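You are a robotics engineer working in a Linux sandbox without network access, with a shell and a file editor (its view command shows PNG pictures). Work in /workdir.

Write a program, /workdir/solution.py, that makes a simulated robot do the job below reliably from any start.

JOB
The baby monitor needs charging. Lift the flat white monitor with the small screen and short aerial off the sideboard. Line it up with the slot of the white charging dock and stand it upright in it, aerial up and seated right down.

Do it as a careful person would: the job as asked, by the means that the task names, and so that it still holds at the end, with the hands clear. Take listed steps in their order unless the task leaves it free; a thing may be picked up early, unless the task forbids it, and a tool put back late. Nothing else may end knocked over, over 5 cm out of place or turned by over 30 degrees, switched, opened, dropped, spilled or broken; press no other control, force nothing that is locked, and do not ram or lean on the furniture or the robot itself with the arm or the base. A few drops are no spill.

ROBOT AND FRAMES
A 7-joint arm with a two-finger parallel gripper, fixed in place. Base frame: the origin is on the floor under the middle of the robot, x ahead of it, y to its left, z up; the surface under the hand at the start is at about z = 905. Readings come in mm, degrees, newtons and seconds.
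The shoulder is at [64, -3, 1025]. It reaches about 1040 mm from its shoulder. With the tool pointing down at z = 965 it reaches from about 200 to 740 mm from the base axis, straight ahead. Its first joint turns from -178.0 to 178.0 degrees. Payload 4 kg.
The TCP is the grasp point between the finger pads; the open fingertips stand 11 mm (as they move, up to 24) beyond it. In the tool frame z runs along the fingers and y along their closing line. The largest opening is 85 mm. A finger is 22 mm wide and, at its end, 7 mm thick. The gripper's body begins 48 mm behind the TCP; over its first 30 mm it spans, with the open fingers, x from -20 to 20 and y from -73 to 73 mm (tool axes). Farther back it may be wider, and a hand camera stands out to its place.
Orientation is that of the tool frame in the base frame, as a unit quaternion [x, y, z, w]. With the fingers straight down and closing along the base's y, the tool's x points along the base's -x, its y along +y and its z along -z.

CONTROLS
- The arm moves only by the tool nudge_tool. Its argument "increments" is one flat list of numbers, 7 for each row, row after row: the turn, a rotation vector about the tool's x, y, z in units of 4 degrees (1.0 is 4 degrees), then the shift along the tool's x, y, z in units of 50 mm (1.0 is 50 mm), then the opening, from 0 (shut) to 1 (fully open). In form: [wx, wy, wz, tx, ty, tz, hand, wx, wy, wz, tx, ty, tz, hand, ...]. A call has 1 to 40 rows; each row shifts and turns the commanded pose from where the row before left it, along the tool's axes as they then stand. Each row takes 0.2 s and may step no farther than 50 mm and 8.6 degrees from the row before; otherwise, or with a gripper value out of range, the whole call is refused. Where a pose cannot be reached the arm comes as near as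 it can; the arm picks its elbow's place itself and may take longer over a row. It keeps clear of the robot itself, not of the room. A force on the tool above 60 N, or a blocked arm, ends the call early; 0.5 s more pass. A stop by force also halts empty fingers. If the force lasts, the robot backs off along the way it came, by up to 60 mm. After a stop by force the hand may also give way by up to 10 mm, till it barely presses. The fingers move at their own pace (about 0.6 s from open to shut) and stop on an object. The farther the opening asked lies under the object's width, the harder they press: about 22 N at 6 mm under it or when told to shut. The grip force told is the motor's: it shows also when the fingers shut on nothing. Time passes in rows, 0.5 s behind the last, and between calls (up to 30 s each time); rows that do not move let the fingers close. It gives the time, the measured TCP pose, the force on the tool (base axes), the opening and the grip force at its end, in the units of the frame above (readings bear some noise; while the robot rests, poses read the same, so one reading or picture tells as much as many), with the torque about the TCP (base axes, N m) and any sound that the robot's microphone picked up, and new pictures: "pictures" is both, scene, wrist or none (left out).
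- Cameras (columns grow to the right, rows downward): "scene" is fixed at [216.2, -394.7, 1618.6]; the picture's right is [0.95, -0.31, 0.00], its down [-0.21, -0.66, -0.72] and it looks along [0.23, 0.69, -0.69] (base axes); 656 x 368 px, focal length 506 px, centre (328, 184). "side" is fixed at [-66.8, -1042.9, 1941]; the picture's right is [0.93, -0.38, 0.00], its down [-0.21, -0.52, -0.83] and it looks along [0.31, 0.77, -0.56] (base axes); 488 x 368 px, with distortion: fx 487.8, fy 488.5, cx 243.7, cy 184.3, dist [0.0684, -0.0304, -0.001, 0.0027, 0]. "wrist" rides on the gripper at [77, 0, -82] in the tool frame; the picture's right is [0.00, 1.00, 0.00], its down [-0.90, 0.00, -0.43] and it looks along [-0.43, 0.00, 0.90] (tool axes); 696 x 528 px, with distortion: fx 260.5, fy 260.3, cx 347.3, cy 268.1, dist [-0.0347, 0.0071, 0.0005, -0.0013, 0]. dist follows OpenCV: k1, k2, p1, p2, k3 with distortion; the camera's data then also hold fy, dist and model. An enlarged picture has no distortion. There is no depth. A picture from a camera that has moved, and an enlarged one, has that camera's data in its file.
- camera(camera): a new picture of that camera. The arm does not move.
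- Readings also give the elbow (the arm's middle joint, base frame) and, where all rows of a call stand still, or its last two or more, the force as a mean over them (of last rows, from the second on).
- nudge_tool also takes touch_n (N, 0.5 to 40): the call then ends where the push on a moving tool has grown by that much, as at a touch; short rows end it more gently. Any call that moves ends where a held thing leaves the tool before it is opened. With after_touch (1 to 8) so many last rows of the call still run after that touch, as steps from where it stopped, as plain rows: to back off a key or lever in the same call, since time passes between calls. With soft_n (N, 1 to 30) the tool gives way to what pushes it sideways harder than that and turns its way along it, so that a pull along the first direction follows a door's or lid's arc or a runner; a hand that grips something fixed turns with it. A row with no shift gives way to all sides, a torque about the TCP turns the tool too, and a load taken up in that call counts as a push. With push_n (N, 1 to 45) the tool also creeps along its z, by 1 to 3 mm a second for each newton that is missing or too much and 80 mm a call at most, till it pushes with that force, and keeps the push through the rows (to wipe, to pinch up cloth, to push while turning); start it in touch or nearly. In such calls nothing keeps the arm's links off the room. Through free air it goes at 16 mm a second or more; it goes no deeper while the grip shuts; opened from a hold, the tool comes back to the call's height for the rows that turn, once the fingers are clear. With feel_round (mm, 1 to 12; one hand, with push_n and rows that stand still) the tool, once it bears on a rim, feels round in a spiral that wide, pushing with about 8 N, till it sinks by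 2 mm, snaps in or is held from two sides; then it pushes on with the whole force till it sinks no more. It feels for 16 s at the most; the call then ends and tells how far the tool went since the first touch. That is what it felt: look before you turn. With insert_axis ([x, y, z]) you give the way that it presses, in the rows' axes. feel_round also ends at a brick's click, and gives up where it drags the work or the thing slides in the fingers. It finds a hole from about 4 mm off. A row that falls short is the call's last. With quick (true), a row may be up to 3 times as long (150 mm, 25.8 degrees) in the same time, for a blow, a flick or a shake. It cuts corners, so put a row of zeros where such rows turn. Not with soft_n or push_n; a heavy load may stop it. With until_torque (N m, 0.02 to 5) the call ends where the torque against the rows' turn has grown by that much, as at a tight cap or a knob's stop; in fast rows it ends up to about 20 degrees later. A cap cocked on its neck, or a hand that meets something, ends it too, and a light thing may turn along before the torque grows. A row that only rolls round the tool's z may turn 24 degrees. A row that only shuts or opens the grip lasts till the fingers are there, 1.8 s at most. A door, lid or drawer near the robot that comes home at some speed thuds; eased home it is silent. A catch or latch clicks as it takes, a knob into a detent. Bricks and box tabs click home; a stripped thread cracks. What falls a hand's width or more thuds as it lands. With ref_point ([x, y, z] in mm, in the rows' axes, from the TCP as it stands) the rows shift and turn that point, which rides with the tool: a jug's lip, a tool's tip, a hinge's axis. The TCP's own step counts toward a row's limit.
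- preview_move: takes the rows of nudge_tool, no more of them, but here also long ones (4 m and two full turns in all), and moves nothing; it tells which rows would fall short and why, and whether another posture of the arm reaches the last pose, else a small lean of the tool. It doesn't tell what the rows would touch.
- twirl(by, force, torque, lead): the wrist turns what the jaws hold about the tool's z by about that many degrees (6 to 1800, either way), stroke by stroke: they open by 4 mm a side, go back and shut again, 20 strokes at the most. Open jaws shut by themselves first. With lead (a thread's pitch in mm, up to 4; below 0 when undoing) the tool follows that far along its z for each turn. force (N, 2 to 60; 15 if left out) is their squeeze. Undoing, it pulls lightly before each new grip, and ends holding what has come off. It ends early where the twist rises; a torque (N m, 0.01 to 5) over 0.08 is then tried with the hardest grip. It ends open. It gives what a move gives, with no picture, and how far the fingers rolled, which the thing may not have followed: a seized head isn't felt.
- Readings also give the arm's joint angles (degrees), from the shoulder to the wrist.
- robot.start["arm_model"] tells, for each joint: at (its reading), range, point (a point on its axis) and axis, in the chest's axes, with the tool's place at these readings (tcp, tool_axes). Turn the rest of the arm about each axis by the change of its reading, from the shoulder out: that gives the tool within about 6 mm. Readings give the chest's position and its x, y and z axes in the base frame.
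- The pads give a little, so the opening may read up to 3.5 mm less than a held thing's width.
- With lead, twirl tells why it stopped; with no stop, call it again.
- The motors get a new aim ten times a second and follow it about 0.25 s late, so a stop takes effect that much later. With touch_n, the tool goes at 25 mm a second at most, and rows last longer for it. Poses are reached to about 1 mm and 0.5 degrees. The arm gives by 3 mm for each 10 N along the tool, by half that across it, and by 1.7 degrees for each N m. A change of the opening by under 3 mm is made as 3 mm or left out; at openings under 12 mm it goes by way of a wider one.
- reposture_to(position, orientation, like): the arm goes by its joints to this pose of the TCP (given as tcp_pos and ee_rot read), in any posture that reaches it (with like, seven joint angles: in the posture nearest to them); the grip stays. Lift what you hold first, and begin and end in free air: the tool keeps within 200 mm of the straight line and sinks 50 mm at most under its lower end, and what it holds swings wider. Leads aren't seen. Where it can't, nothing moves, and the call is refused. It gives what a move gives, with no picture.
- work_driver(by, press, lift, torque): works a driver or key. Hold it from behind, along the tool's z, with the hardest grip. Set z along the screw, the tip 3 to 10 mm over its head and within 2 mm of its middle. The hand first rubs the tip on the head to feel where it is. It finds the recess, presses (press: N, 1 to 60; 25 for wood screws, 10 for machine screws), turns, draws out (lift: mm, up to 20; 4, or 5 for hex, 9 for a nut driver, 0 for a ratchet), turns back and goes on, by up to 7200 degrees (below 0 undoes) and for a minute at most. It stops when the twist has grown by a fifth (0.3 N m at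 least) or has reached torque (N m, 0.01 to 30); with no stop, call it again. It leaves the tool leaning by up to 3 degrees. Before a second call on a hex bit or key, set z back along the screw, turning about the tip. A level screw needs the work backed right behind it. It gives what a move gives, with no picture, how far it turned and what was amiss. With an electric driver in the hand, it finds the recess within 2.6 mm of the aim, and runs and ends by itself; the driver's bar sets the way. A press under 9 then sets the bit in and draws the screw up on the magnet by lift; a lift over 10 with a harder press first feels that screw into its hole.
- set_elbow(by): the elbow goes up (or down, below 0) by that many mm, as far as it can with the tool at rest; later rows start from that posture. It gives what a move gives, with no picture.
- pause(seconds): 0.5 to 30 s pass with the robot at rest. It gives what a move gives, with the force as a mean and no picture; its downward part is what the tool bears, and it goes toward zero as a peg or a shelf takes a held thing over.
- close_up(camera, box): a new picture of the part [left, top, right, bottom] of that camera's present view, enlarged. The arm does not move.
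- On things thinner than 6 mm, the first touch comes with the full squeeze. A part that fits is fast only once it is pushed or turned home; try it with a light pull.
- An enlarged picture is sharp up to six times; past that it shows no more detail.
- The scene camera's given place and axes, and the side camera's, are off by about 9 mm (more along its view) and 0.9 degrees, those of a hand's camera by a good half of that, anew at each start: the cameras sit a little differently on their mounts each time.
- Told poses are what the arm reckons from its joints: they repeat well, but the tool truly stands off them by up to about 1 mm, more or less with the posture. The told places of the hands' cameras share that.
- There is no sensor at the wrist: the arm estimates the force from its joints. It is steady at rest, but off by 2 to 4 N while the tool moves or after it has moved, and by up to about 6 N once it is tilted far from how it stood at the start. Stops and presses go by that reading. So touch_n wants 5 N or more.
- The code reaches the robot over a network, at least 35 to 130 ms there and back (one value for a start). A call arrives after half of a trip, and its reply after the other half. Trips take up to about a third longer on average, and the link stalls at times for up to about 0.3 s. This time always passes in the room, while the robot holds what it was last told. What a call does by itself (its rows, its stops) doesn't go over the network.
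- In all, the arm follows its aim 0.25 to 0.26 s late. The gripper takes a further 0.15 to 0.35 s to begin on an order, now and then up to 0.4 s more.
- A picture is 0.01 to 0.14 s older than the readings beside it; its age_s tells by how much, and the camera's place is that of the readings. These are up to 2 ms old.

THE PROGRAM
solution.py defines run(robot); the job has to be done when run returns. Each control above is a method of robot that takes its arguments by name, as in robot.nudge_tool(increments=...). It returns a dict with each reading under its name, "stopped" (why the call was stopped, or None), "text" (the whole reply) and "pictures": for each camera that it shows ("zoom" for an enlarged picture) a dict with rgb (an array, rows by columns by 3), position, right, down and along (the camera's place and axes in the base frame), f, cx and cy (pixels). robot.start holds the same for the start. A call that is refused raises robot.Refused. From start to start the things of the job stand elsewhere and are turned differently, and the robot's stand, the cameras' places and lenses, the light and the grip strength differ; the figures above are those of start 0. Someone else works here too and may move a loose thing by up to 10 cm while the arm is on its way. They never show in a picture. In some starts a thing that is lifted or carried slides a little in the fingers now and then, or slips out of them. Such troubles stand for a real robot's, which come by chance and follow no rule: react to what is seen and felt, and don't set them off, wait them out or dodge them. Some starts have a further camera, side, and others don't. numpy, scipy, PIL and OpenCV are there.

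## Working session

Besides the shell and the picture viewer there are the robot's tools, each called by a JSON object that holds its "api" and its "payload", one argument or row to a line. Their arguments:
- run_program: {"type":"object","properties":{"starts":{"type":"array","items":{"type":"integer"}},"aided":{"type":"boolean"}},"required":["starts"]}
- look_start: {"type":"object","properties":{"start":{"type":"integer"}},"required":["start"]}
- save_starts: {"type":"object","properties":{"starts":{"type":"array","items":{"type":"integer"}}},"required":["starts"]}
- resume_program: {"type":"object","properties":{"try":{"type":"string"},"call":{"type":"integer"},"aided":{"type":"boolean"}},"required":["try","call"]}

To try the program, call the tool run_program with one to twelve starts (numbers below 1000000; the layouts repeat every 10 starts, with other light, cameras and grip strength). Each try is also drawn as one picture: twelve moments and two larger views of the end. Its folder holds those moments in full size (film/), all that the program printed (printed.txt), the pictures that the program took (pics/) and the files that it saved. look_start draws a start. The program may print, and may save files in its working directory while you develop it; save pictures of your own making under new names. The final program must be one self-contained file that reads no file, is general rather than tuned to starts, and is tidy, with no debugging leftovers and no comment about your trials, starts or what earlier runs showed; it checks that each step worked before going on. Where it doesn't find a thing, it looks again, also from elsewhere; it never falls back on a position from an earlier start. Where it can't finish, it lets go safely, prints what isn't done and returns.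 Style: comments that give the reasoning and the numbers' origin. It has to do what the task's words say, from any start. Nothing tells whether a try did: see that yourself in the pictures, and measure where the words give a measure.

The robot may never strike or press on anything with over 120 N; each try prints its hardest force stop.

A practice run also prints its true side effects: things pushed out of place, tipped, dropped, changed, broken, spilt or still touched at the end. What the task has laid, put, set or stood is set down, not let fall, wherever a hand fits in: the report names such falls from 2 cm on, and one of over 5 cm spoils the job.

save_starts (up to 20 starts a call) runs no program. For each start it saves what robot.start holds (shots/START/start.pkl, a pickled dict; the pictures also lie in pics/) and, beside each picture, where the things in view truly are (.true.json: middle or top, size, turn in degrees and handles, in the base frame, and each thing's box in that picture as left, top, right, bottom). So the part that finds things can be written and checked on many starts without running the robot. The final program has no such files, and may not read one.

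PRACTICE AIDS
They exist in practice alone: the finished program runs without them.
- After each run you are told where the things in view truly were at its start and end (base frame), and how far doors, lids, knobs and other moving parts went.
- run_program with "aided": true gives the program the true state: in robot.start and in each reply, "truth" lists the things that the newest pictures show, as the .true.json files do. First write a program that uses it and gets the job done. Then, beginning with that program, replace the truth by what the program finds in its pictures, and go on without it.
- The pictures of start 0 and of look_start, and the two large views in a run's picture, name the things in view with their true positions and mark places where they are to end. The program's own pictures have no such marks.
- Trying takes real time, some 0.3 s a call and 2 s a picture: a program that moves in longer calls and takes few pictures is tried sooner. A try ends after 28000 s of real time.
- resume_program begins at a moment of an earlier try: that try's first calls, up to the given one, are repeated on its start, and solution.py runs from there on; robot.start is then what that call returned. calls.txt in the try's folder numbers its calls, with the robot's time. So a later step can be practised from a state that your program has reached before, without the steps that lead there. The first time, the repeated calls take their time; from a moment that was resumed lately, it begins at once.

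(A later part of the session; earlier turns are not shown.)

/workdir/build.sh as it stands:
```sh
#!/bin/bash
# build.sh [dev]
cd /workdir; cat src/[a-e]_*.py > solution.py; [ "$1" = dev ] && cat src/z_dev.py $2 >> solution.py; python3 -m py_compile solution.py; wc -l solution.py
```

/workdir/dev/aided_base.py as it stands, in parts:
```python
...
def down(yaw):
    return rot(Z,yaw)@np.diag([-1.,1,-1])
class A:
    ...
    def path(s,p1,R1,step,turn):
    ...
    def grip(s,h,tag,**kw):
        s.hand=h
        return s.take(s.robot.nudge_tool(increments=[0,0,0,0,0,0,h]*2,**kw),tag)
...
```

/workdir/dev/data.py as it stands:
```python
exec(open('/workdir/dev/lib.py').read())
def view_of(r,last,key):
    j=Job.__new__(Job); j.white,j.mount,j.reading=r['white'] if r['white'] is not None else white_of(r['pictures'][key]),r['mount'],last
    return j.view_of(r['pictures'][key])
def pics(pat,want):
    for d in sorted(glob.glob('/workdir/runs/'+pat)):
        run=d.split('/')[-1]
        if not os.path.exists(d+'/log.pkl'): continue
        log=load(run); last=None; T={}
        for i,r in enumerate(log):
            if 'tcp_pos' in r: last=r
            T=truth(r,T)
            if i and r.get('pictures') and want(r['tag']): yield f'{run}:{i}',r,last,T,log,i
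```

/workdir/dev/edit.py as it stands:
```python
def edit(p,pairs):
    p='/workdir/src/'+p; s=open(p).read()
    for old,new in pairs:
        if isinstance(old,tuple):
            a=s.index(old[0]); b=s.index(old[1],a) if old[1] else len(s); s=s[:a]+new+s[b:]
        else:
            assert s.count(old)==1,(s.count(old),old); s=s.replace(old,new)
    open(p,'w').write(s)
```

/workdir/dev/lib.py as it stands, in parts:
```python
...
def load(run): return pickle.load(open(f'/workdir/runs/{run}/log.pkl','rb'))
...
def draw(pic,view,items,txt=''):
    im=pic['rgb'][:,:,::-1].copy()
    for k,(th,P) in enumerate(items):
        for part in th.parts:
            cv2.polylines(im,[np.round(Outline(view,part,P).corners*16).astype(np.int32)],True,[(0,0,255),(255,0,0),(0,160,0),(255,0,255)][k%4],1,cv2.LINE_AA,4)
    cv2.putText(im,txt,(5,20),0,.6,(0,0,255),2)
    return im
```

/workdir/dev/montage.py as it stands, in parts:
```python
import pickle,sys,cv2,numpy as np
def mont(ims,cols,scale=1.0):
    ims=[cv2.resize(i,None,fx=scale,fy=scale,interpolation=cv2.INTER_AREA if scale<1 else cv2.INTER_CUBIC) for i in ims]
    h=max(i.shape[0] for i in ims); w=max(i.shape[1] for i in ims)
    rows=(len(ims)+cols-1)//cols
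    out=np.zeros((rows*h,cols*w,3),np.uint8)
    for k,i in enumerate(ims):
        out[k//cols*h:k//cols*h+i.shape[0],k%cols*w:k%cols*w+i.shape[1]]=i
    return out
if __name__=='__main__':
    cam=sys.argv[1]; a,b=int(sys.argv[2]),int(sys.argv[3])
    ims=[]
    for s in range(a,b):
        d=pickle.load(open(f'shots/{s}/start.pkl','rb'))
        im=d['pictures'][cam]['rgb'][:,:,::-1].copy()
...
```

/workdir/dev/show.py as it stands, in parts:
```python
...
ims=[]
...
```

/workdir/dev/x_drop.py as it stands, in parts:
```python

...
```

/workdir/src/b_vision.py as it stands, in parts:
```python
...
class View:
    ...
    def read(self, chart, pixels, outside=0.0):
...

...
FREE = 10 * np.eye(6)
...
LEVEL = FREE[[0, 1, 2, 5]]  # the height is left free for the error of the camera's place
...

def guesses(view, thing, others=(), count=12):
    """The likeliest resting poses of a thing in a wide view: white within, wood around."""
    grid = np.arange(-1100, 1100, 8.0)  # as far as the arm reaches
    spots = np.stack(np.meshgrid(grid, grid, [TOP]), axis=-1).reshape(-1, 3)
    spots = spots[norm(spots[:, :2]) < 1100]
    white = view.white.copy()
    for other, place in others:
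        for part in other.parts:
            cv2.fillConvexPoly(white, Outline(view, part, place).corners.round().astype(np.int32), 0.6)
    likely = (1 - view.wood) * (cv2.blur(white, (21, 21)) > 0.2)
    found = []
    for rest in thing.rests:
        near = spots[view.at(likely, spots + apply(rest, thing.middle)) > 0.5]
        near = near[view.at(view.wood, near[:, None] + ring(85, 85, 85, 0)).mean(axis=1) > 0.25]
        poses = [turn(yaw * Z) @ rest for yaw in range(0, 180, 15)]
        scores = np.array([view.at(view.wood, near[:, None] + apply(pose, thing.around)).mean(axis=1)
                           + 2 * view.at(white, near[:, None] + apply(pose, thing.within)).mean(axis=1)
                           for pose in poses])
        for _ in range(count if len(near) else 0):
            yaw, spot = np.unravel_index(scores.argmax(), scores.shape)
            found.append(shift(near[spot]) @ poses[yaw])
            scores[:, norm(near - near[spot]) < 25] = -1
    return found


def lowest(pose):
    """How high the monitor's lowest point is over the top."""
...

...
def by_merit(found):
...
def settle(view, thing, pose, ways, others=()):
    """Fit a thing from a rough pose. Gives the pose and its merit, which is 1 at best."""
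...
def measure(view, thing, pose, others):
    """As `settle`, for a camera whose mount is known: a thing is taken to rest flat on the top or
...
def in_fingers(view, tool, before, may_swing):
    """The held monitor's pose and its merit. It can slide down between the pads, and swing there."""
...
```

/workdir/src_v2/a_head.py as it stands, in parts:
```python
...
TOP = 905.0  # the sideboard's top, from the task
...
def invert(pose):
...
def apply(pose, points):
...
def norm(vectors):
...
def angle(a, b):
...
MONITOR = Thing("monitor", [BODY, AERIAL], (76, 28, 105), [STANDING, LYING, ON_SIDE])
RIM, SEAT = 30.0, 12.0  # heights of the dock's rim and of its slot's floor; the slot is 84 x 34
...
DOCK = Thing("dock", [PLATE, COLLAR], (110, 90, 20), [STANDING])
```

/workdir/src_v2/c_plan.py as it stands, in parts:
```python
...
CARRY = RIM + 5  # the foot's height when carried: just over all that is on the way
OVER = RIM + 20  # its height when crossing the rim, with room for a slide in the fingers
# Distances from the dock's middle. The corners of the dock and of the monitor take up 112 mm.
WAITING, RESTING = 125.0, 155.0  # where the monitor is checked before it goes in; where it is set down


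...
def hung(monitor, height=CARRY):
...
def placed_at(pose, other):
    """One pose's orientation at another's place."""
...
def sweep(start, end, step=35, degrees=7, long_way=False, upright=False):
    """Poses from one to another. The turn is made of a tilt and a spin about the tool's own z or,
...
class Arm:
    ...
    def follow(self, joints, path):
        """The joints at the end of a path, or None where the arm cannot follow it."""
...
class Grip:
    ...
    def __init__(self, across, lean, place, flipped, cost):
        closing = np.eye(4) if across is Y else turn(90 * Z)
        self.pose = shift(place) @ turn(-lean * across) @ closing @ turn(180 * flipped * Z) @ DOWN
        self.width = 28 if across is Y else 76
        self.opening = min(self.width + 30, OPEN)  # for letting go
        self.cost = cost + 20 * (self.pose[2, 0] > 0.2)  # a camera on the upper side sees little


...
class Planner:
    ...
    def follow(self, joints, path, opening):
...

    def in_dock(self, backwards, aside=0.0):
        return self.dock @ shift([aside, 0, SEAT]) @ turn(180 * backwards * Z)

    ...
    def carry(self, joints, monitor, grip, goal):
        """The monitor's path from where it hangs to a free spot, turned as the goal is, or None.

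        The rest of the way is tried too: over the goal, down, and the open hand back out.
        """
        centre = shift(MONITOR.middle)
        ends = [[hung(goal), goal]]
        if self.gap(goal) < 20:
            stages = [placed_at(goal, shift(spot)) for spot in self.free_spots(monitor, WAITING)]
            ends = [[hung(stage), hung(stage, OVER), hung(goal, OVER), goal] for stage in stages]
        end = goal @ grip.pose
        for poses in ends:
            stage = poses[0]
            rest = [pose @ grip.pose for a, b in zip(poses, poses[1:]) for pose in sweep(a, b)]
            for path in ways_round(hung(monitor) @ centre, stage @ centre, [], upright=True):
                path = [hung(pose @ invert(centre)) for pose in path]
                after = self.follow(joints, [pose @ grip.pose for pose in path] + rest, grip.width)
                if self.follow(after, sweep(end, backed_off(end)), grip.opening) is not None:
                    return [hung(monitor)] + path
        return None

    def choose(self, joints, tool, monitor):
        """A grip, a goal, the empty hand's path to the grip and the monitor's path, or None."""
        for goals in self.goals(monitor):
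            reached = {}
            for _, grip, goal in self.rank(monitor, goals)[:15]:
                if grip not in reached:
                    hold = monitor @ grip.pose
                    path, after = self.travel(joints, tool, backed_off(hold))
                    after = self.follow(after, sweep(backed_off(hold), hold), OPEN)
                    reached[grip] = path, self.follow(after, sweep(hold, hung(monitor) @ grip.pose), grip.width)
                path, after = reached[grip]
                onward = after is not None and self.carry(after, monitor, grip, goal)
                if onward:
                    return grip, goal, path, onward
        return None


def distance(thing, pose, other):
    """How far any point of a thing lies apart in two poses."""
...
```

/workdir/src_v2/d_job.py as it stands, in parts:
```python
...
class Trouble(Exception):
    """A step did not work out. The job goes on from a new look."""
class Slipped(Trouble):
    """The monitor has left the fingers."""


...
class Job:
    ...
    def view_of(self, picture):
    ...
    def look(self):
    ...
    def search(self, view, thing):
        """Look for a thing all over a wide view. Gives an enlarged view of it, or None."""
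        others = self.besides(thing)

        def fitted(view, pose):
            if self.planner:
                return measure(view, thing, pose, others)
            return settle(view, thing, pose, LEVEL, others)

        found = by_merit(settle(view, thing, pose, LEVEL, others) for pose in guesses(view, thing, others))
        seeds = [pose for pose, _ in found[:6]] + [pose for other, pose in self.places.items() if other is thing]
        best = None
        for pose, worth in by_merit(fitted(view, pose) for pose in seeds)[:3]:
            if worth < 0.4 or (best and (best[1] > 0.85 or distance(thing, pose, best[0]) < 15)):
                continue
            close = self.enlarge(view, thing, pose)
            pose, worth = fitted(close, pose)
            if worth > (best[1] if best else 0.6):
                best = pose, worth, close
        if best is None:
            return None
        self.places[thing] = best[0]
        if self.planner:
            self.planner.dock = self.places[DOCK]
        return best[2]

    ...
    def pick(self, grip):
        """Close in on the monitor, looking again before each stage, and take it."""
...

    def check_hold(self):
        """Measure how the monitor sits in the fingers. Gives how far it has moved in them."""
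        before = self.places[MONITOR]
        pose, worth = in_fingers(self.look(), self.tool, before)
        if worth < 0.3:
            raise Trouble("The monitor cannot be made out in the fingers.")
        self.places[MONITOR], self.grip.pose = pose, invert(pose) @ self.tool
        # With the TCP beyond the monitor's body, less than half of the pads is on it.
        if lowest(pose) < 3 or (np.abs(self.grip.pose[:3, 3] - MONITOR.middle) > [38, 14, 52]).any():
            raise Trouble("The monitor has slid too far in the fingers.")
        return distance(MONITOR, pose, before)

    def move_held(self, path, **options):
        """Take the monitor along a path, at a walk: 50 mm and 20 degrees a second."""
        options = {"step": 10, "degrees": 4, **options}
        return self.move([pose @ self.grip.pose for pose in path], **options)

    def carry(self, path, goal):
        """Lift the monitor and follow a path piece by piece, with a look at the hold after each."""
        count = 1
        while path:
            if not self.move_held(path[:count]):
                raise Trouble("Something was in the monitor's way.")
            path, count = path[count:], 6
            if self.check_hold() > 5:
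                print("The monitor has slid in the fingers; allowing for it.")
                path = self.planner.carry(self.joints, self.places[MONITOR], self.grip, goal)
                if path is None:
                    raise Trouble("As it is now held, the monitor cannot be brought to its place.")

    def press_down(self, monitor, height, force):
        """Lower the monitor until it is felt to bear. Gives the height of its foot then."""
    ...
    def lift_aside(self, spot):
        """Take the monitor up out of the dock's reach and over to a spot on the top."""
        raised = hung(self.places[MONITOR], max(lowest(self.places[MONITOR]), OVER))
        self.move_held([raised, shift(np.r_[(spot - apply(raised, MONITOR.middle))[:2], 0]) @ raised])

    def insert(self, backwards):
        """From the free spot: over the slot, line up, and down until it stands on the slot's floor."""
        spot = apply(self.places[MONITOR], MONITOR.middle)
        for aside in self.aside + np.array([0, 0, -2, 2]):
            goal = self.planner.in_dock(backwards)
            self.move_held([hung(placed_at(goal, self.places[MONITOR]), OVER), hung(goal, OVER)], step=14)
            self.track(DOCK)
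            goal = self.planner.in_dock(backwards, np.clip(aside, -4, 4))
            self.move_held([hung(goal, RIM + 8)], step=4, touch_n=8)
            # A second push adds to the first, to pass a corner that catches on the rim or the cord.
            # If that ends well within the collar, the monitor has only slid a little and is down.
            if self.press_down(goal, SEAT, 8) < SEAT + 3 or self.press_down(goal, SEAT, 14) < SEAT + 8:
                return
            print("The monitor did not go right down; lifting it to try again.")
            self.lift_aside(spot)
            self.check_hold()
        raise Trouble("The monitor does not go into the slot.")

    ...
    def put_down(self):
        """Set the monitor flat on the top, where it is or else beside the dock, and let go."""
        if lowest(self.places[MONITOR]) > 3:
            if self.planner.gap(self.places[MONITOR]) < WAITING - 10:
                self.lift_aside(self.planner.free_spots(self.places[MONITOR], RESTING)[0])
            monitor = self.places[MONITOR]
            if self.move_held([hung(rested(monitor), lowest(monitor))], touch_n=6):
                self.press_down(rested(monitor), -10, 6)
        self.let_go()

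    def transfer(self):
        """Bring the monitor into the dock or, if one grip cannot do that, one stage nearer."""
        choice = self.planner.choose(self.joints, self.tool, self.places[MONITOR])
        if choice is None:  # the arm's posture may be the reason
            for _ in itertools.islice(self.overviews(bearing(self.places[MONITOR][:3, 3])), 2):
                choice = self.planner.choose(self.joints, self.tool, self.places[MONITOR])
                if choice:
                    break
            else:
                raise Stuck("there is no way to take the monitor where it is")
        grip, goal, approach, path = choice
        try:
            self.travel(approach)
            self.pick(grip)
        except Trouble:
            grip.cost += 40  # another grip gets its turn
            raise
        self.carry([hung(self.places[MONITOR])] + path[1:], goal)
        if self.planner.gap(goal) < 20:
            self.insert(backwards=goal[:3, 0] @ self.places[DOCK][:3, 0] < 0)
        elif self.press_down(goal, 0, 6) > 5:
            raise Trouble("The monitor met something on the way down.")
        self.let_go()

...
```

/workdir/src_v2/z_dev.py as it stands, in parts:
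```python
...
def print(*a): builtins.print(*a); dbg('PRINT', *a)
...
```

```bash
cd /workdir && python3 - <<'E'
exec(open('dev/lib.py').read())
log=load('017_start46')
print([(i,list(r['pictures'])) for i,r in enumerate(log) if i>46 and r.get('pictures')])
E
sed -n 68,92p runs/017_start46/out.txt | cut -c1-150
```

```text
[(48, ['wrist']), (49, ['zoom']), (51, ['wrist']), (53, ['wrist']), (56, ['wrist']), (59, ['wrist']), (60, ['zoom']), (61, ['zoom']), (62, ['zoom']), (65, ['wrist']), (66, ['zoom']), (67, ['zoom']), (68, ['zoom']), (71, ['wrist']), (75, ['wrist']), (76, ['zoom']), (77, ['zoom']), (78, ['zoom'])]
PRINT test drop
 46 seated/withdraw                    t=82.1 n=8 p=[505.9 156.8 197.4] F=[-0.8, -0.4, 2.6] w=85.1 q=[   1   -5  -27  122 -130  -19  -63]   
 47 seated/locate/view_closely/travel  t=84.2 n=6 p=[575.3 217.  207.4] F=[1.0, 0.7, -1.3] w=85.1 q=[  26   31  -25   62 -138  -90  -48]   
 48 seated/locate/view_closely         camera TRUE m [511.0, 149.0, 931.0] yaw 96.0 tilt 109 foot -10.0 d [590.0, 152.0, 920.0] 98.0
 49 seated/locate/search/enlarge       close_up TRUE m [511.0, 149.0, 931.0] yaw 96.0 tilt 109 foot -10.0 d [590.0, 152.0, 920.0] 98.0
      search monitor [603.  169.9  35.1] yaw 97.8 tilt 1.0 NONE 0.38
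 50 seated/locate/view_closely/travel  t=91.8 n=22 p=[571.4 115.9 202.6] F=[-0.2, -1.0, -0.2] w=85.1 q=[ -42   46  -86   73 -154  -77  118]   
 51 seated/locate/view_closely         camera TRUE m [511.0, 149.0, 931.0] yaw 96.0 tilt 109 foot -10.0 d [590.0, 152.0, 920.0] 98.0
      search monitor [603.  169.9  35.1] yaw 97.8 tilt 1.0 NONE 0.62
 52 seated/locate/view_closely/travel  t=102.6 n=35 p=[557.1 196.8 207.7] F=[0.4, 0.7, 1.3] w=85.1 q=[  28   26  -17   69 -142  -86 -136]   
 53 seated/locate/view_closely         camera TRUE m [511.0, 149.0, 931.0] yaw 96.0 tilt 109 foot -10.0 d [590.0, 152.0, 920.0] 98.0
      search monitor [603.  169.9  35.1] yaw 97.8 tilt 1.0 NONE 0.88
 54 seated/locate/overviews/go_up_to   t=106.9 n=4 p=[422.8 151.  280.1] F=[-0.6, 1.3, 2.3] w=85.1 q=[  29    7  -19   81 -148  -93 -137]   
 55 seated/locate/overviews/go_up_to   t=119.3 n=0 p=[433.1 122.2 320.1] F=[-0.4, 2.1, 1.3] w=85.1 q=[  10   -1   -8   77    0   86 -142]   
 56 seated/locate/overviews            camera TRUE m [511.0, 149.0, 931.0] yaw 96.0 tilt 109 foot -10.0 d [590.0, 152.0, 920.0] 98.0
      search monitor [603.  169.9  35.1] yaw 97.8 tilt 1.0 NONE 0.52
 57 seated/locate/overviews/go_up_to   t=122.4 n=1 p=[433.  122.3 320. ] F=[-0.4, 2.1, 1.3] w=85.1 q=[  10   -1   -8   77    0   86 -142]   
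 58 seated/locate/overviews/go_up_to   t=137.2 n=0 p=[432.8 122.1 320.2] F=[0.1, -0.8, -0.6] w=85.1 q=[ 13  -1  -5  78   1  86 137]   
 59 seated/locate/overviews            camera TRUE m [511.0, 149.0, 931.0] yaw 96.0 tilt 109 foot -10.0 d [590.0, 152.0, 920.0] 98.0
 60 seated/locate/search/enlarge       close_up TRUE m [511.0, 149.0, 931.0] yaw 96.0 tilt 109 foot -10.0 d [590.0, 152.0, 920.0] 98.0
 61 seated/locate/search/enlarge       close_up TRUE m [511.0, 149.0, 931.0] yaw 96.0 tilt 109 foot -10.0 d [590.0, 152.0, 920.0] 98.0
 62 seated/locate/search/enlarge       close_up TRUE m [511.0, 149.0, 931.0] yaw 96.0 tilt 109 foot -10.0 d [590.0, 152.0, 920.0] 98.0
      search monitor [603.  169.9  35.1] yaw 97.8 tilt 1.0 NONE 0.60
 63 seated/locate/overviews/go_up_to   t=140.9 n=1 p=[432.8 122.2 320.2] F=[0.1, -0.8, -0.6] w=85.1 q=[ 13  -1  -5  78   1  86 137]   
 64 seated/locate/overviews/go_up_to   t=143.9 n=0 p=[ 392.3 -220.4  320.2] F=[1.2, 1.5, -0.8] w=85.1 q=[-13  -1  22  77  -1  86 145]   
```

```bash
cd /workdir && python3 dev/show.py view/a.png 3 0.6 017_start46:48 017_start46:51 017_start46:53 017_start46:56 017_start46:59 017_start47:$(python3 - <<'E'
exec(open('/workdir/dev/lib.py').read())
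log=load('017_start47'); print([i for i,r in enumerate(log) if 'seated' in r['tag'] and 'wrist' in (r.get('pictures') or {})][2])
E
)
```

```text
(no output)
```

View /workdir/view/a.png

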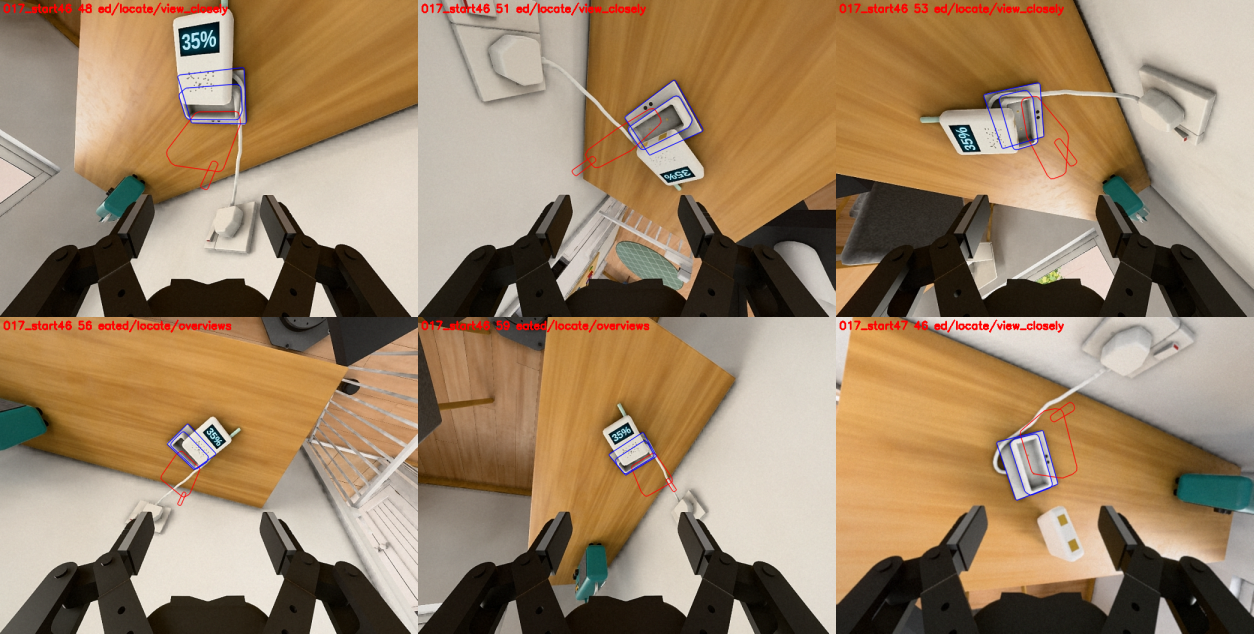

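```bash
cd /workdir && python3 - <<'E'
exec(open('dev/edit.py').read())
edit('c_plan.py',[
("""WAITING, RESTING = 125.0, 155.0  # where the monitor is checked before it goes in; where it is set down
""","""NEAR = 115.0  # nearer than this, they may meet
WAITING = 130.0  # where the monitor is turned to line up with the slot
RESTING = 155.0  # where it is set down for a new grip
"""),
("cost + 20 * (self.pose[2, 0] > 0.2)  # a camera on the upper side sees little","cost + 100 * max(self.pose[2, 0], 0)  # a camera on the upper side sees little"),
("""    def in_dock(self, backwards""",'''    def aloft(self, monitor):
        """The monitor at the height at which it is carried there."""
        return hung(monitor, OVER if self.gap(monitor) < NEAR else CARRY)

    def in_dock(self, backwards'''),
("path = [hung(pose @ invert(centre)) for pose in path]","path = [self.aloft(pose @ invert(centre)) for pose in path]"),
("return [hung(monitor)] + path","return [self.aloft(monitor)] + path"),
("""                    reached[grip] = path, self.follow(after, sweep(hold, hung(monitor) @ grip.pose), grip.width)
""","""                    lift = sweep(hold, self.aloft(monitor) @ grip.pose)
                    reached[grip] = path, self.follow(after, lift, grip.width)
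"""),
])
edit('d_job.py',[
(('    def check_hold','    def move_held'),'''    def check_hold(self):
        """Measure how the monitor sits in the fingers. Gives how far it has moved in them.

        With the white dock behind it, less of its outline shows: enough for a slide, not for a swing.
        """
        before = self.places[MONITOR]
        clear = self.planner.gap(before) > NEAR
        pose, worth = in_fingers(self.look(), self.tool, before, may_swing=clear)
        if worth < (0.4 if clear else 0.25):
            raise Trouble("The monitor cannot be made out in the fingers.")
        self.places[MONITOR], self.grip.pose = pose, invert(pose) @ self.tool
        # With the TCP beyond the monitor's body, less than half of the pads is on it.
        if lowest(pose) < 3 or (np.abs(self.grip.pose[:3, 3] - MONITOR.middle) > [38, 14, 52]).any():
            raise Slipped("The monitor has slid too far in the fingers.")
        return distance(MONITOR, pose, before)

'''),
("path, count = path[count:], 6","path, count = path[count:], 3"),
("""                    raise Trouble("As it is now held, the monitor cannot be brought to its place.")
""","""                    raise Trouble("As it is now held, the monitor cannot be brought to its place.")
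                count = 1
"""),
("""        \"\"\"Take the monitor up out of the dock's reach and over to a spot on the top.\"\"\"
        raised = hung(self.places[MONITOR], max(lowest(self.places[MONITOR]), OVER))
""","""        \"\"\"Take the monitor up by more than the slot's depth, and over to a spot on the top.\"\"\"
        raised = hung(self.places[MONITOR], max(lowest(self.places[MONITOR]) + RIM - SEAT + 6, OVER))
"""),
("""            self.move_held([hung(placed_at(goal, self.places[MONITOR]), OVER), hung(goal, OVER)], step=14)
""","""            start = placed_at(goal, self.places[MONITOR])
            for pose in sweep(hung(start, OVER), hung(goal, OVER), step=48):
                self.move_held([hung(self.places[MONITOR], OVER), pose], step=14)
                self.check_hold()
"""),
("""        \"\"\"Set the monitor flat on the top, where it is or else beside the dock, and let go.\"\"\"
        if lowest(self.places[MONITOR]) > 3:
            if self.planner.gap(self.places[MONITOR]) < WAITING - 10:
""","""        \"\"\"Set the monitor down where it is or, from over the dock, beside that, and let go.\"\"\"
        gap, height = self.planner.gap(self.places[MONITOR]), lowest(self.places[MONITOR])
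        if height > (SEAT + 5 if gap < 8 else 3):
            if gap < NEAR:
"""),
("""            self.pick(grip)
        except Trouble:
            grip.cost += 40  # another grip gets its turn
            raise
        self.carry([hung(self.places[MONITOR])] + path[1:], goal)
        if self.planner.gap(goal) < 20:
            self.insert(backwards=goal[:3, 0] @ self.places[DOCK][:3, 0] < 0)
        elif self.press_down(goal, 0, 6) > 5:
            raise Trouble("The monitor met something on the way down.")
""","""            self.pick(grip)
            self.carry([self.planner.aloft(self.places[MONITOR])] + path[1:], goal)
            if self.planner.gap(goal) < 20:
                self.insert(backwards=goal[:3, 0] @ self.places[DOCK][:3, 0] < 0)
            elif self.press_down(goal, 0, 6) > 5:
                raise Trouble("The monitor met something on the way down.")
        except Trouble as trouble:
            grip.cost += 10 if isinstance(trouble, Slipped) else 40  # another grip gets its turn
            raise
"""),
('''"""The monitor has left the fingers."""''','''"""The monitor has left the fingers, or nearly."""'''),
])
E
cat > dev/t_lean.py <<'E'
exec(open('/workdir/dev/data.py').read())
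for name,r,last,T,log,i in pics(sys.argv[1],lambda t:'seated' in t and 'enlarge' not in t):
    v=view_of(r,last,'wrist'); others=[(DOCK,r['places']['dock'])]; t=T['mt']
    print(name,t['centre'],t['tilt'])
    found=by_merit(settle(v,MONITOR,p,LEVEL,others) for p in guesses(v,MONITOR,others))
    for p,w in found[:6]:
        l=settle(v,MONITOR,p,FREE,others); m=measure(v,MONITOR,p,others)
        if norm(apply(p,[0,0,67.5])-t['centre'])<60: print(f"   level {w:.2f} {apply(p,[0,0,67.5])} t {angle(p[:3,2],Z):.0f} | loose {l[1]:.2f} {apply(l[0],[0,0,67.5])} t {angle(l[0][:3,2],Z):.0f} low {lowest(l[0]):.0f} | {m[1]:.2f}")
E
python3 dev/t_lean.py 017_start46
```

```text
017_start46:25 [679.0, -267.0, 972.0] 0
   level 1.00 [ 677.12 -267.31  973.89] t 0 | loose 1.00 [ 677.41 -267.26  973.39] t 0 low 1 | 1.00
017_start46:48 [511.0, 149.0, 931.0] 109
017_start46:51 [511.0, 149.0, 931.0] 109
017_start46:53 [511.0, 149.0, 931.0] 109
017_start46:56 [511.0, 149.0, 931.0] 109
017_start46:59 [511.0, 149.0, 931.0] 109
017_start46:65 [511.0, 149.0, 931.0] 109
017_start46:71 [511.0, 149.0, 931.0] 109
017_start46:75 [511.0, 149.0, 931.0] 109
```

```bash
cd /workdir && cat > dev/t_lean.py <<'E'
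exec(open('/workdir/dev/data.py').read())
for name,r,last,T,log,i in pics(sys.argv[1],lambda t:'seated' in t and 'enlarge' not in t):
    v=view_of(r,last,'wrist'); others=[(DOCK,r['places']['dock'])]; t=T['mt']
    if t['tilt']<10: continue
    print(name,t['centre'],t['tilt'])
    G=guesses(v,MONITOR,others)
    for k,p in enumerate(G):
        if norm(apply(p,MONITOR.middle)-t['centre'])<35 and 12<=k<24:
            a=settle(v,MONITOR,p,LEVEL,others); l=settle(v,MONITOR,p,FREE,others)
            print(f"   {k} level {a[1]:.2f} {apply(a[0],[0,0,67.5])} | loose {l[1]:.2f} {apply(l[0],[0,0,67.5])} t {angle(l[0][:3,2],Z):.0f} low {lowest(l[0]):.0f}")
E
python3 dev/t_lean.py 017_start46
```

```text
017_start46:48 [511.0, 149.0, 931.0] 109
017_start46:51 [511.0, 149.0, 931.0] 109
017_start46:53 [511.0, 149.0, 931.0] 109
017_start46:56 [511.0, 149.0, 931.0] 109
017_start46:59 [511.0, 149.0, 931.0] 109
017_start46:65 [511.0, 149.0, 931.0] 109
017_start46:71 [511.0, 149.0, 931.0] 109
017_start46:75 [511.0, 149.0, 931.0] 109
```

```bash
cd /workdir && cat > /tmp/t.py <<'E'
exec(open('/workdir/dev/data.py').read())
ims=[]
for name,r,last,T,log,i in pics('017_start46',lambda t:'seated' in t and 'enlarge' not in t):
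    if i not in (48,56): continue
    v=view_of(r,last,'wrist'); others=[(DOCK,r['places']['dock'])]; t=T['mt']
    G=guesses(v,MONITOR,others)
    print(np.array([apply(p,MONITOR.middle) for p in G[12:24]]).round())
    ims.append(draw(r['pictures']['wrist'],v,[(MONITOR,p) for p in G[12:16]]))
    ims.append(cv2.cvtColor((np.hstack([v.wood])*255).astype(np.uint8),cv2.COLOR_GRAY2BGR))
    print(r['white'])
cv2.imwrite('view/a.png',mont(ims,2,.7))
E
python3 /tmp/t.py
```

```text
[[1004. -252.  919.]
 [1036. -260.  919.]
 [1052. -300.  919.]
 [1028. -236.  919.]
 [ 940.  468.  919.]
 [ 988. -228.  919.]
 [ 804.  228.  919.]
 [ 756.  252.  919.]
 [ 900.  116.  919.]
 [ 724.  252.  919.]
 [ 756.  292.  919.]
 [ 868.  148.  919.]]
[1.11 1.06 1.  ]
[[ 316.  308.  919.]
 [1012. -212.  919.]
 [1044. -212.  919.]
 [ 332.  332.  919.]
 [ 404.  388.  919.]
 [ 428.  412.  919.]
 [ 372.  356.  919.]
 [1068. -220.  919.]
 [ 284.  308.  919.]
 [ 452.  436.  919.]
 [ 580.  436.  919.]
 [ 604.  412.  919.]]
[1.11 1.06 1.  ]
```

View /workdir/view/a.png

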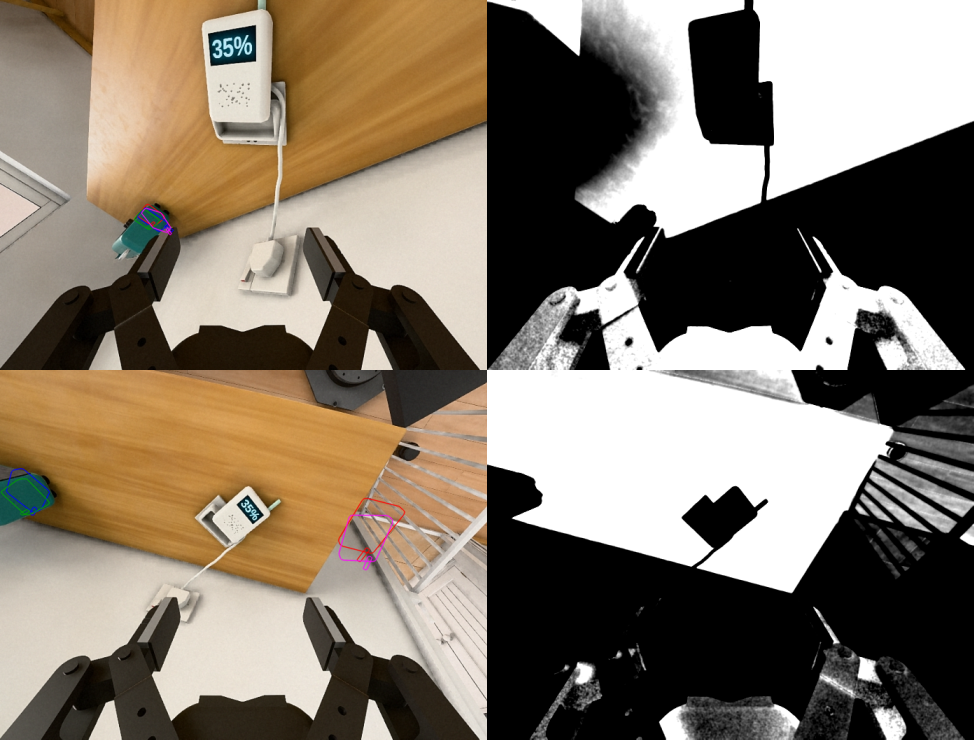

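```bash
cd /workdir && python3 - <<'E'
exec(open('dev/edit.py').read())
edit('b_vision.py',[(('def guesses','    white = view.white.copy()'),'''def guesses(view, thing, others=(), centre=(0, 0), radius=1100, count=12):
    """The likeliest resting poses of a thing in a wide view: white within, wood around.

    Unless told otherwise, it is sought as far as the arm reaches.
    """
    grid = np.arange(-radius, radius, 8.0)
    spots = np.stack(np.meshgrid(grid, grid, [TOP]), axis=-1).reshape(-1, 3)
    spots = spots[norm(spots[:, :2]) < radius] + np.r_[centre, 0]
''')])
edit('d_job.py',[("""        found = by_merit(settle(view, thing, pose, LEVEL, others) for pose in guesses(view, thing, others))
        seeds = [pose for pose, _ in found[:6]] + [pose for other, pose in self.places.items() if other is thing]
""","""        found = by_merit(settle(view, thing, pose, LEVEL, others) for pose in guesses(view, thing, others))
        seeds = [pose for pose, _ in found[:6]]
        if thing in self.places:  # a fall or a helper moves it by little more than 100 mm
            last = self.places[thing]
            seeds += [last] + guesses(view, thing, others, last[:2, 3], radius=140, count=3)
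""")])
E
cat > dev/t_lean.py <<'E'
exec(open('/workdir/dev/data.py').read())
for name,r,last,T,log,i in pics(sys.argv[1],lambda t:'seated' in t and 'enlarge' not in t):
    v=view_of(r,last,'wrist'); others=[(DOCK,r['places']['dock'])]; t=T['mt']
    if t['tilt']<10: continue
    print(name,t['centre'],t['tilt'])
    G=guesses(v,MONITOR,others,r['places']['monitor'][:2,3],140,3)
    for k,p in enumerate(G):
        if norm(apply(p,MONITOR.middle)-t['centre'])<35 and 3<=k<6:
            a=measure(v,MONITOR,p,others); l=settle(v,MONITOR,p,FREE,others)
            print(f"   {k} meas {a[1]:.2f} {apply(a[0],[0,0,67.5])} | loose {l[1]:.2f} {apply(l[0],[0,0,67.5])} t {angle(l[0][:3,2],Z):.0f} low {lowest(l[0]):.0f}")
E
python3 dev/t_lean.py 017_start46
```

```text
017_start46:48 [511.0, 149.0, 931.0] 109
   4 meas 0.70 [511.61 149.81 931.87] | loose 0.70 [511.61 149.81 931.87] t 111 low -2
017_start46:51 [511.0, 149.0, 931.0] 109
   3 meas 0.99 [511.87 148.41 933.46] | loose 0.99 [511.87 148.41 933.46] t 110 low 3
   5 meas 0.99 [512.01 148.32 933.67] | loose 0.99 [512.01 148.32 933.67] t 110 low 3
017_start46:53 [511.0, 149.0, 931.0] 109
   3 meas 1.00 [510.15 151.49 933.2 ] | loose 1.00 [510.15 151.49 933.2 ] t 110 low 2
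   4 meas 0.17 [551.14 130.96 919.  ] | loose 0.30 [559.16 127.86 917.16] t 104 low -11
017_start46:56 [511.0, 149.0, 931.0] 109
   3 meas 0.90 [507.84 144.92 940.83] | loose 0.90 [507.84 144.92 940.83] t 120 low 2
017_start46:59 [511.0, 149.0, 931.0] 109
   3 meas 0.99 [506.49 148.42 938.53] | loose 0.99 [506.49 148.42 938.53] t 102 low 12
017_start46:65 [511.0, 149.0, 931.0] 109
017_start46:71 [511.0, 149.0, 931.0] 109
   3 meas 0.91 [503.77 146.54 935.9 ] | loose 0.91 [503.77 146.54 935.9 ] t 108 low 6
017_start46:75 [511.0, 149.0, 931.0] 109
```

```bash
cd /workdir && (echo "KINDS=['dock']"; cat dev/x_drop.py) > /tmp/x.py; ./build.sh dev /tmp/x.py
```

```text
1340 solution.py
```

{"api": "run_program", "payload": {
  "starts": [41,43,46,42,45,48],
  "aided": true
}}

```text
start 41: the program ran to its end; ended at 146 s after 104 calls; force stops 0; side effects: none; picture: runs/018_start41/film.png
truly, at the start (base frame, mm): baby monitor middle [659.0, -134.0, 972.0], turned -61.0 degrees; baby monitor dock top [571.0, 127.0, 917.0], turned 38.0 degrees; baby monitor dock middle [571.0, 127.0, 920.0], turned 38.0 degrees; monitor dock cord middle [662.0, 183.0, 948.0]; monitor dock plug middle [778.0, 184.0, 1045.0], turned -45.0 degrees
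truly, at the end (base frame, mm): baby monitor middle [573.0, 126.0, 984.0], turned 38.0 degrees; baby monitor dock top [571.0, 127.0, 917.0], turned 38.0 degrees; baby monitor dock middle [571.0, 127.0, 920.0], turned 38.0 degrees; monitor dock cord middle [661.0, 183.0, 948.0]; monitor dock plug middle [778.0, 184.0, 1045.0], turned -45.0 degrees; monitor dock socket switch middle [815.0, 159.0, 1065.0], turned to 20.0 degrees (shut 0.0, open 20.0)
truly, parts that move: monitor dock socket switch turns from 0 (shut) to 20 (open) degrees: 20 at the start, 20 to 20 on the way, 20 at the end; sideboard drawer slides from 0 (shut) to 260 (open) mm: 0 at the start, 0 to 0 on the way, 0 at the end
SCENARIO dock
test drop
The monitor stands in its dock, seated right down.

start 43: the program ran to its end; ended at 95 s after 52 calls; force stops 0; side effects: baby monitor tipped; picture: runs/018_start43/film.png
truly, at the start (base frame, mm): baby monitor middle [525.0, 4.0, 972.0], turned -168.0 degrees; baby monitor dock top [642.0, 232.0, 917.0], turned 39.0 degrees; baby monitor dock middle [642.0, 232.0, 920.0], turned 39.0 degrees; monitor dock plug middle [742.0, 219.0, 1045.0], turned -45.0 degrees; monitor dock cord middle [673.0, 285.0, 954.0]; monitor dock socket switch middle [780.0, 195.0, 1065.0], turned to 20.0 degrees (shut 0.0, open 20.0)
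truly, at the end (base frame, mm): baby monitor middle [687.0, 163.0, 930.0], turned 39.0 degrees; baby monitor dock top [642.0, 232.0, 917.0], turned 39.0 degrees; monitor dock plug middle [742.0, 219.0, 1045.0], turned -45.0 degrees; monitor dock socket switch middle [780.0, 195.0, 1065.0], turned to 20.0 degrees (shut 0.0, open 20.0); baby monitor dock middle [642.0, 232.0, 920.0], turned 39.0 degrees; monitor dock cord middle [673.0, 285.0, 954.0]
truly, parts that move: monitor dock socket switch turns from 0 (shut) to 20 (open) degrees: 20 at the start, 20 to 20 on the way, 20 at the end
SCENARIO dock
test drop
The monitor is not in its dock: there is no way to take the monitor where it is

start 46: the program ran to its end; ended at 75 s after 38 calls; force stops 0; side effects: baby monitor tipped; picture: runs/018_start46/film.png
truly, at the start (base frame, mm): baby monitor middle [680.0, -265.0, 972.0], turned 127.0 degrees; baby monitor dock top [589.0, 152.0, 917.0], turned 98.0 degrees; baby monitor dock middle [589.0, 152.0, 920.0], turned 98.0 degrees; monitor dock cord middle [628.0, 202.0, 950.0]
truly, at the end (base frame, mm): baby monitor middle [709.0, -66.0, 919.0], turned 105.0 degrees; baby monitor dock top [589.0, 152.0, 917.0], turned 98.0 degrees; baby monitor dock middle [589.0, 152.0, 920.0], turned 98.0 degrees; monitor dock cord middle [628.0, 202.0, 950.0]; monitor dock plug middle [742.0, 219.0, 1045.0], turned -45.0 degrees; monitor dock socket switch middle [780.0, 195.0, 1065.0], turned to 20.0 degrees (shut 0.0, open 20.0)
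truly, parts that move: monitor dock socket switch turns from 0 (shut) to 20 (open) degrees: 20 at the start, 20 to 20 on the way, 20 at the end; sideboard drawer slides from 0 (shut) to 260 (open) mm: 0 at the start, 0 to 0 on the way, 0 at the end; radio volume knob turns from 0 (shut) to 270 (open) degrees: 0 at the start, 0 to 0 on the way, 0 at the end; radio tuning knob turns from 0 (shut) to 270 (open) degrees: 0 at the start, 0 to 0 on the way, 0 at the end
The monitor slipped out of the fingers.
The monitor is not in its dock: there is no way to take the monitor where it is

start 42: the program ran to its end; ended at 109 s after 79 calls; force stops 0; side effects: none; picture: runs/018_start42/film.png
truly, at the start (base frame, mm): baby monitor middle [532.0, -10.0, 972.0], turned 12.0 degrees; baby monitor dock top [605.0, 138.0, 917.0], turned 56.0 degrees; baby monitor dock middle [605.0, 138.0, 920.0], turned 56.0 degrees; monitor dock cord middle [662.0, 213.0, 932.0]; monitor dock plug middle [742.0, 219.0, 1045.0], turned -45.0 degrees; monitor dock socket switch middle [780.0, 195.0, 1065.0], turned to 20.0 degrees (shut 0.0, open 20.0)
truly, at the end (base frame, mm): baby monitor middle [605.0, 137.0, 984.0], turned -125.0 degrees; baby monitor dock top [605.0, 138.0, 917.0], turned 56.0 degrees; monitor dock plug middle [742.0, 219.0, 1045.0], turned -45.0 degrees; monitor dock cord middle [662.0, 213.0, 932.0]; baby monitor dock middle [605.0, 138.0, 920.0], turned 56.0 degrees; monitor dock socket switch middle [780.0, 195.0, 1065.0], turned to 20.0 degrees (shut 0.0, open 20.0)
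truly, parts that move: monitor dock socket switch turns from 0 (shut) to 20 (open) degrees: 20 at the start, 20 to 20 on the way, 20 at the end; sideboard drawer slides from 0 (shut) to 260 (open) mm: 0 at the start, 0 to 0 on the way, 0 at the end
SCENARIO dock
test drop
The monitor stands in its dock, seated right down.

start 45: the program ran to its end; ended at 196 s after 140 calls; force stops 0; side effects: none; picture: runs/018_start45/film.png
truly, at the start (base frame, mm): baby monitor middle [540.0, -15.0, 972.0], turned -81.0 degrees; baby monitor dock top [535.0, 162.0, 917.0], turned 40.0 degrees
truly, at the end (base frame, mm): baby monitor middle [536.0, 161.0, 984.0], turned 39.0 degrees; baby monitor dock top [535.0, 162.0, 917.0], turned 40.0 degrees; baby monitor dock middle [535.0, 162.0, 920.0], turned 40.0 degrees; monitor dock cord middle [625.0, 218.0, 949.0]; monitor dock plug middle [742.0, 219.0, 1045.0], turned -45.0 degrees; monitor dock socket switch middle [780.0, 195.0, 1065.0], turned to 20.0 degrees (shut 0.0, open 20.0)
truly, parts that move: monitor dock socket switch turns from 0 (shut) to 20 (open) degrees: 20 at the start, 20 to 20 on the way, 20 at the end; sideboard drawer slides from 0 (shut) to 260 (open) mm: 0 at the start, 0 to 0 on the way, 0 at the end
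SCENARIO dock
test drop
The monitor stands in its dock, seated right down.

start 48: the program ran to its end; ended at 137 s after 88 calls; force stops 0; side effects: none; picture: runs/018_start48/film.png
truly, at the start (base frame, mm): baby monitor middle [701.0, -180.0, 972.0], turned -153.0 degrees; baby monitor dock top [538.0, 163.0, 917.0], turned 173.0 degrees; baby monitor dock middle [538.0, 163.0, 920.0], turned 173.0 degrees; monitor dock cord middle [633.0, 160.0, 960.0]
truly, at the end (base frame, mm): baby monitor middle [537.0, 164.0, 985.0], turned 174.0 degrees; baby monitor dock top [538.0, 163.0, 917.0], turned 173.0 degrees; monitor dock cord middle [633.0, 160.0, 960.0]; baby monitor dock middle [538.0, 163.0, 920.0], turned 173.0 degrees; monitor dock plug middle [742.0, 219.0, 1045.0], turned -45.0 degrees; monitor dock socket switch middle [780.0, 195.0, 1065.0], turned to 20.0 degrees (shut 0.0, open 20.0)
truly, parts that move: monitor dock socket switch turns from 0 (shut) to 20 (open) degrees: 20 at the start, 20 to 20 on the way, 20 at the end; radio volume knob turns from 0 (shut) to 270 (open) degrees: 0 at the start, 0 to 0 on the way, 0 at the end; radio tuning knob turns from 0 (shut) to 270 (open) degrees: 0 at the start, 0 to 0 on the way, 0 at the end; sideboard drawer slides from 0 (shut) to 260 (open) mm: 0 at the start, 0 to 0 on the way, 0 at the end
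The monitor has slid in the fingers; allowing for it.
As it is now held, the monitor cannot be brought to its place.
The monitor has slid in the fingers; allowing for it.
SCENARIO dock
test drop
The monitor stands in its dock, seated right down.
```

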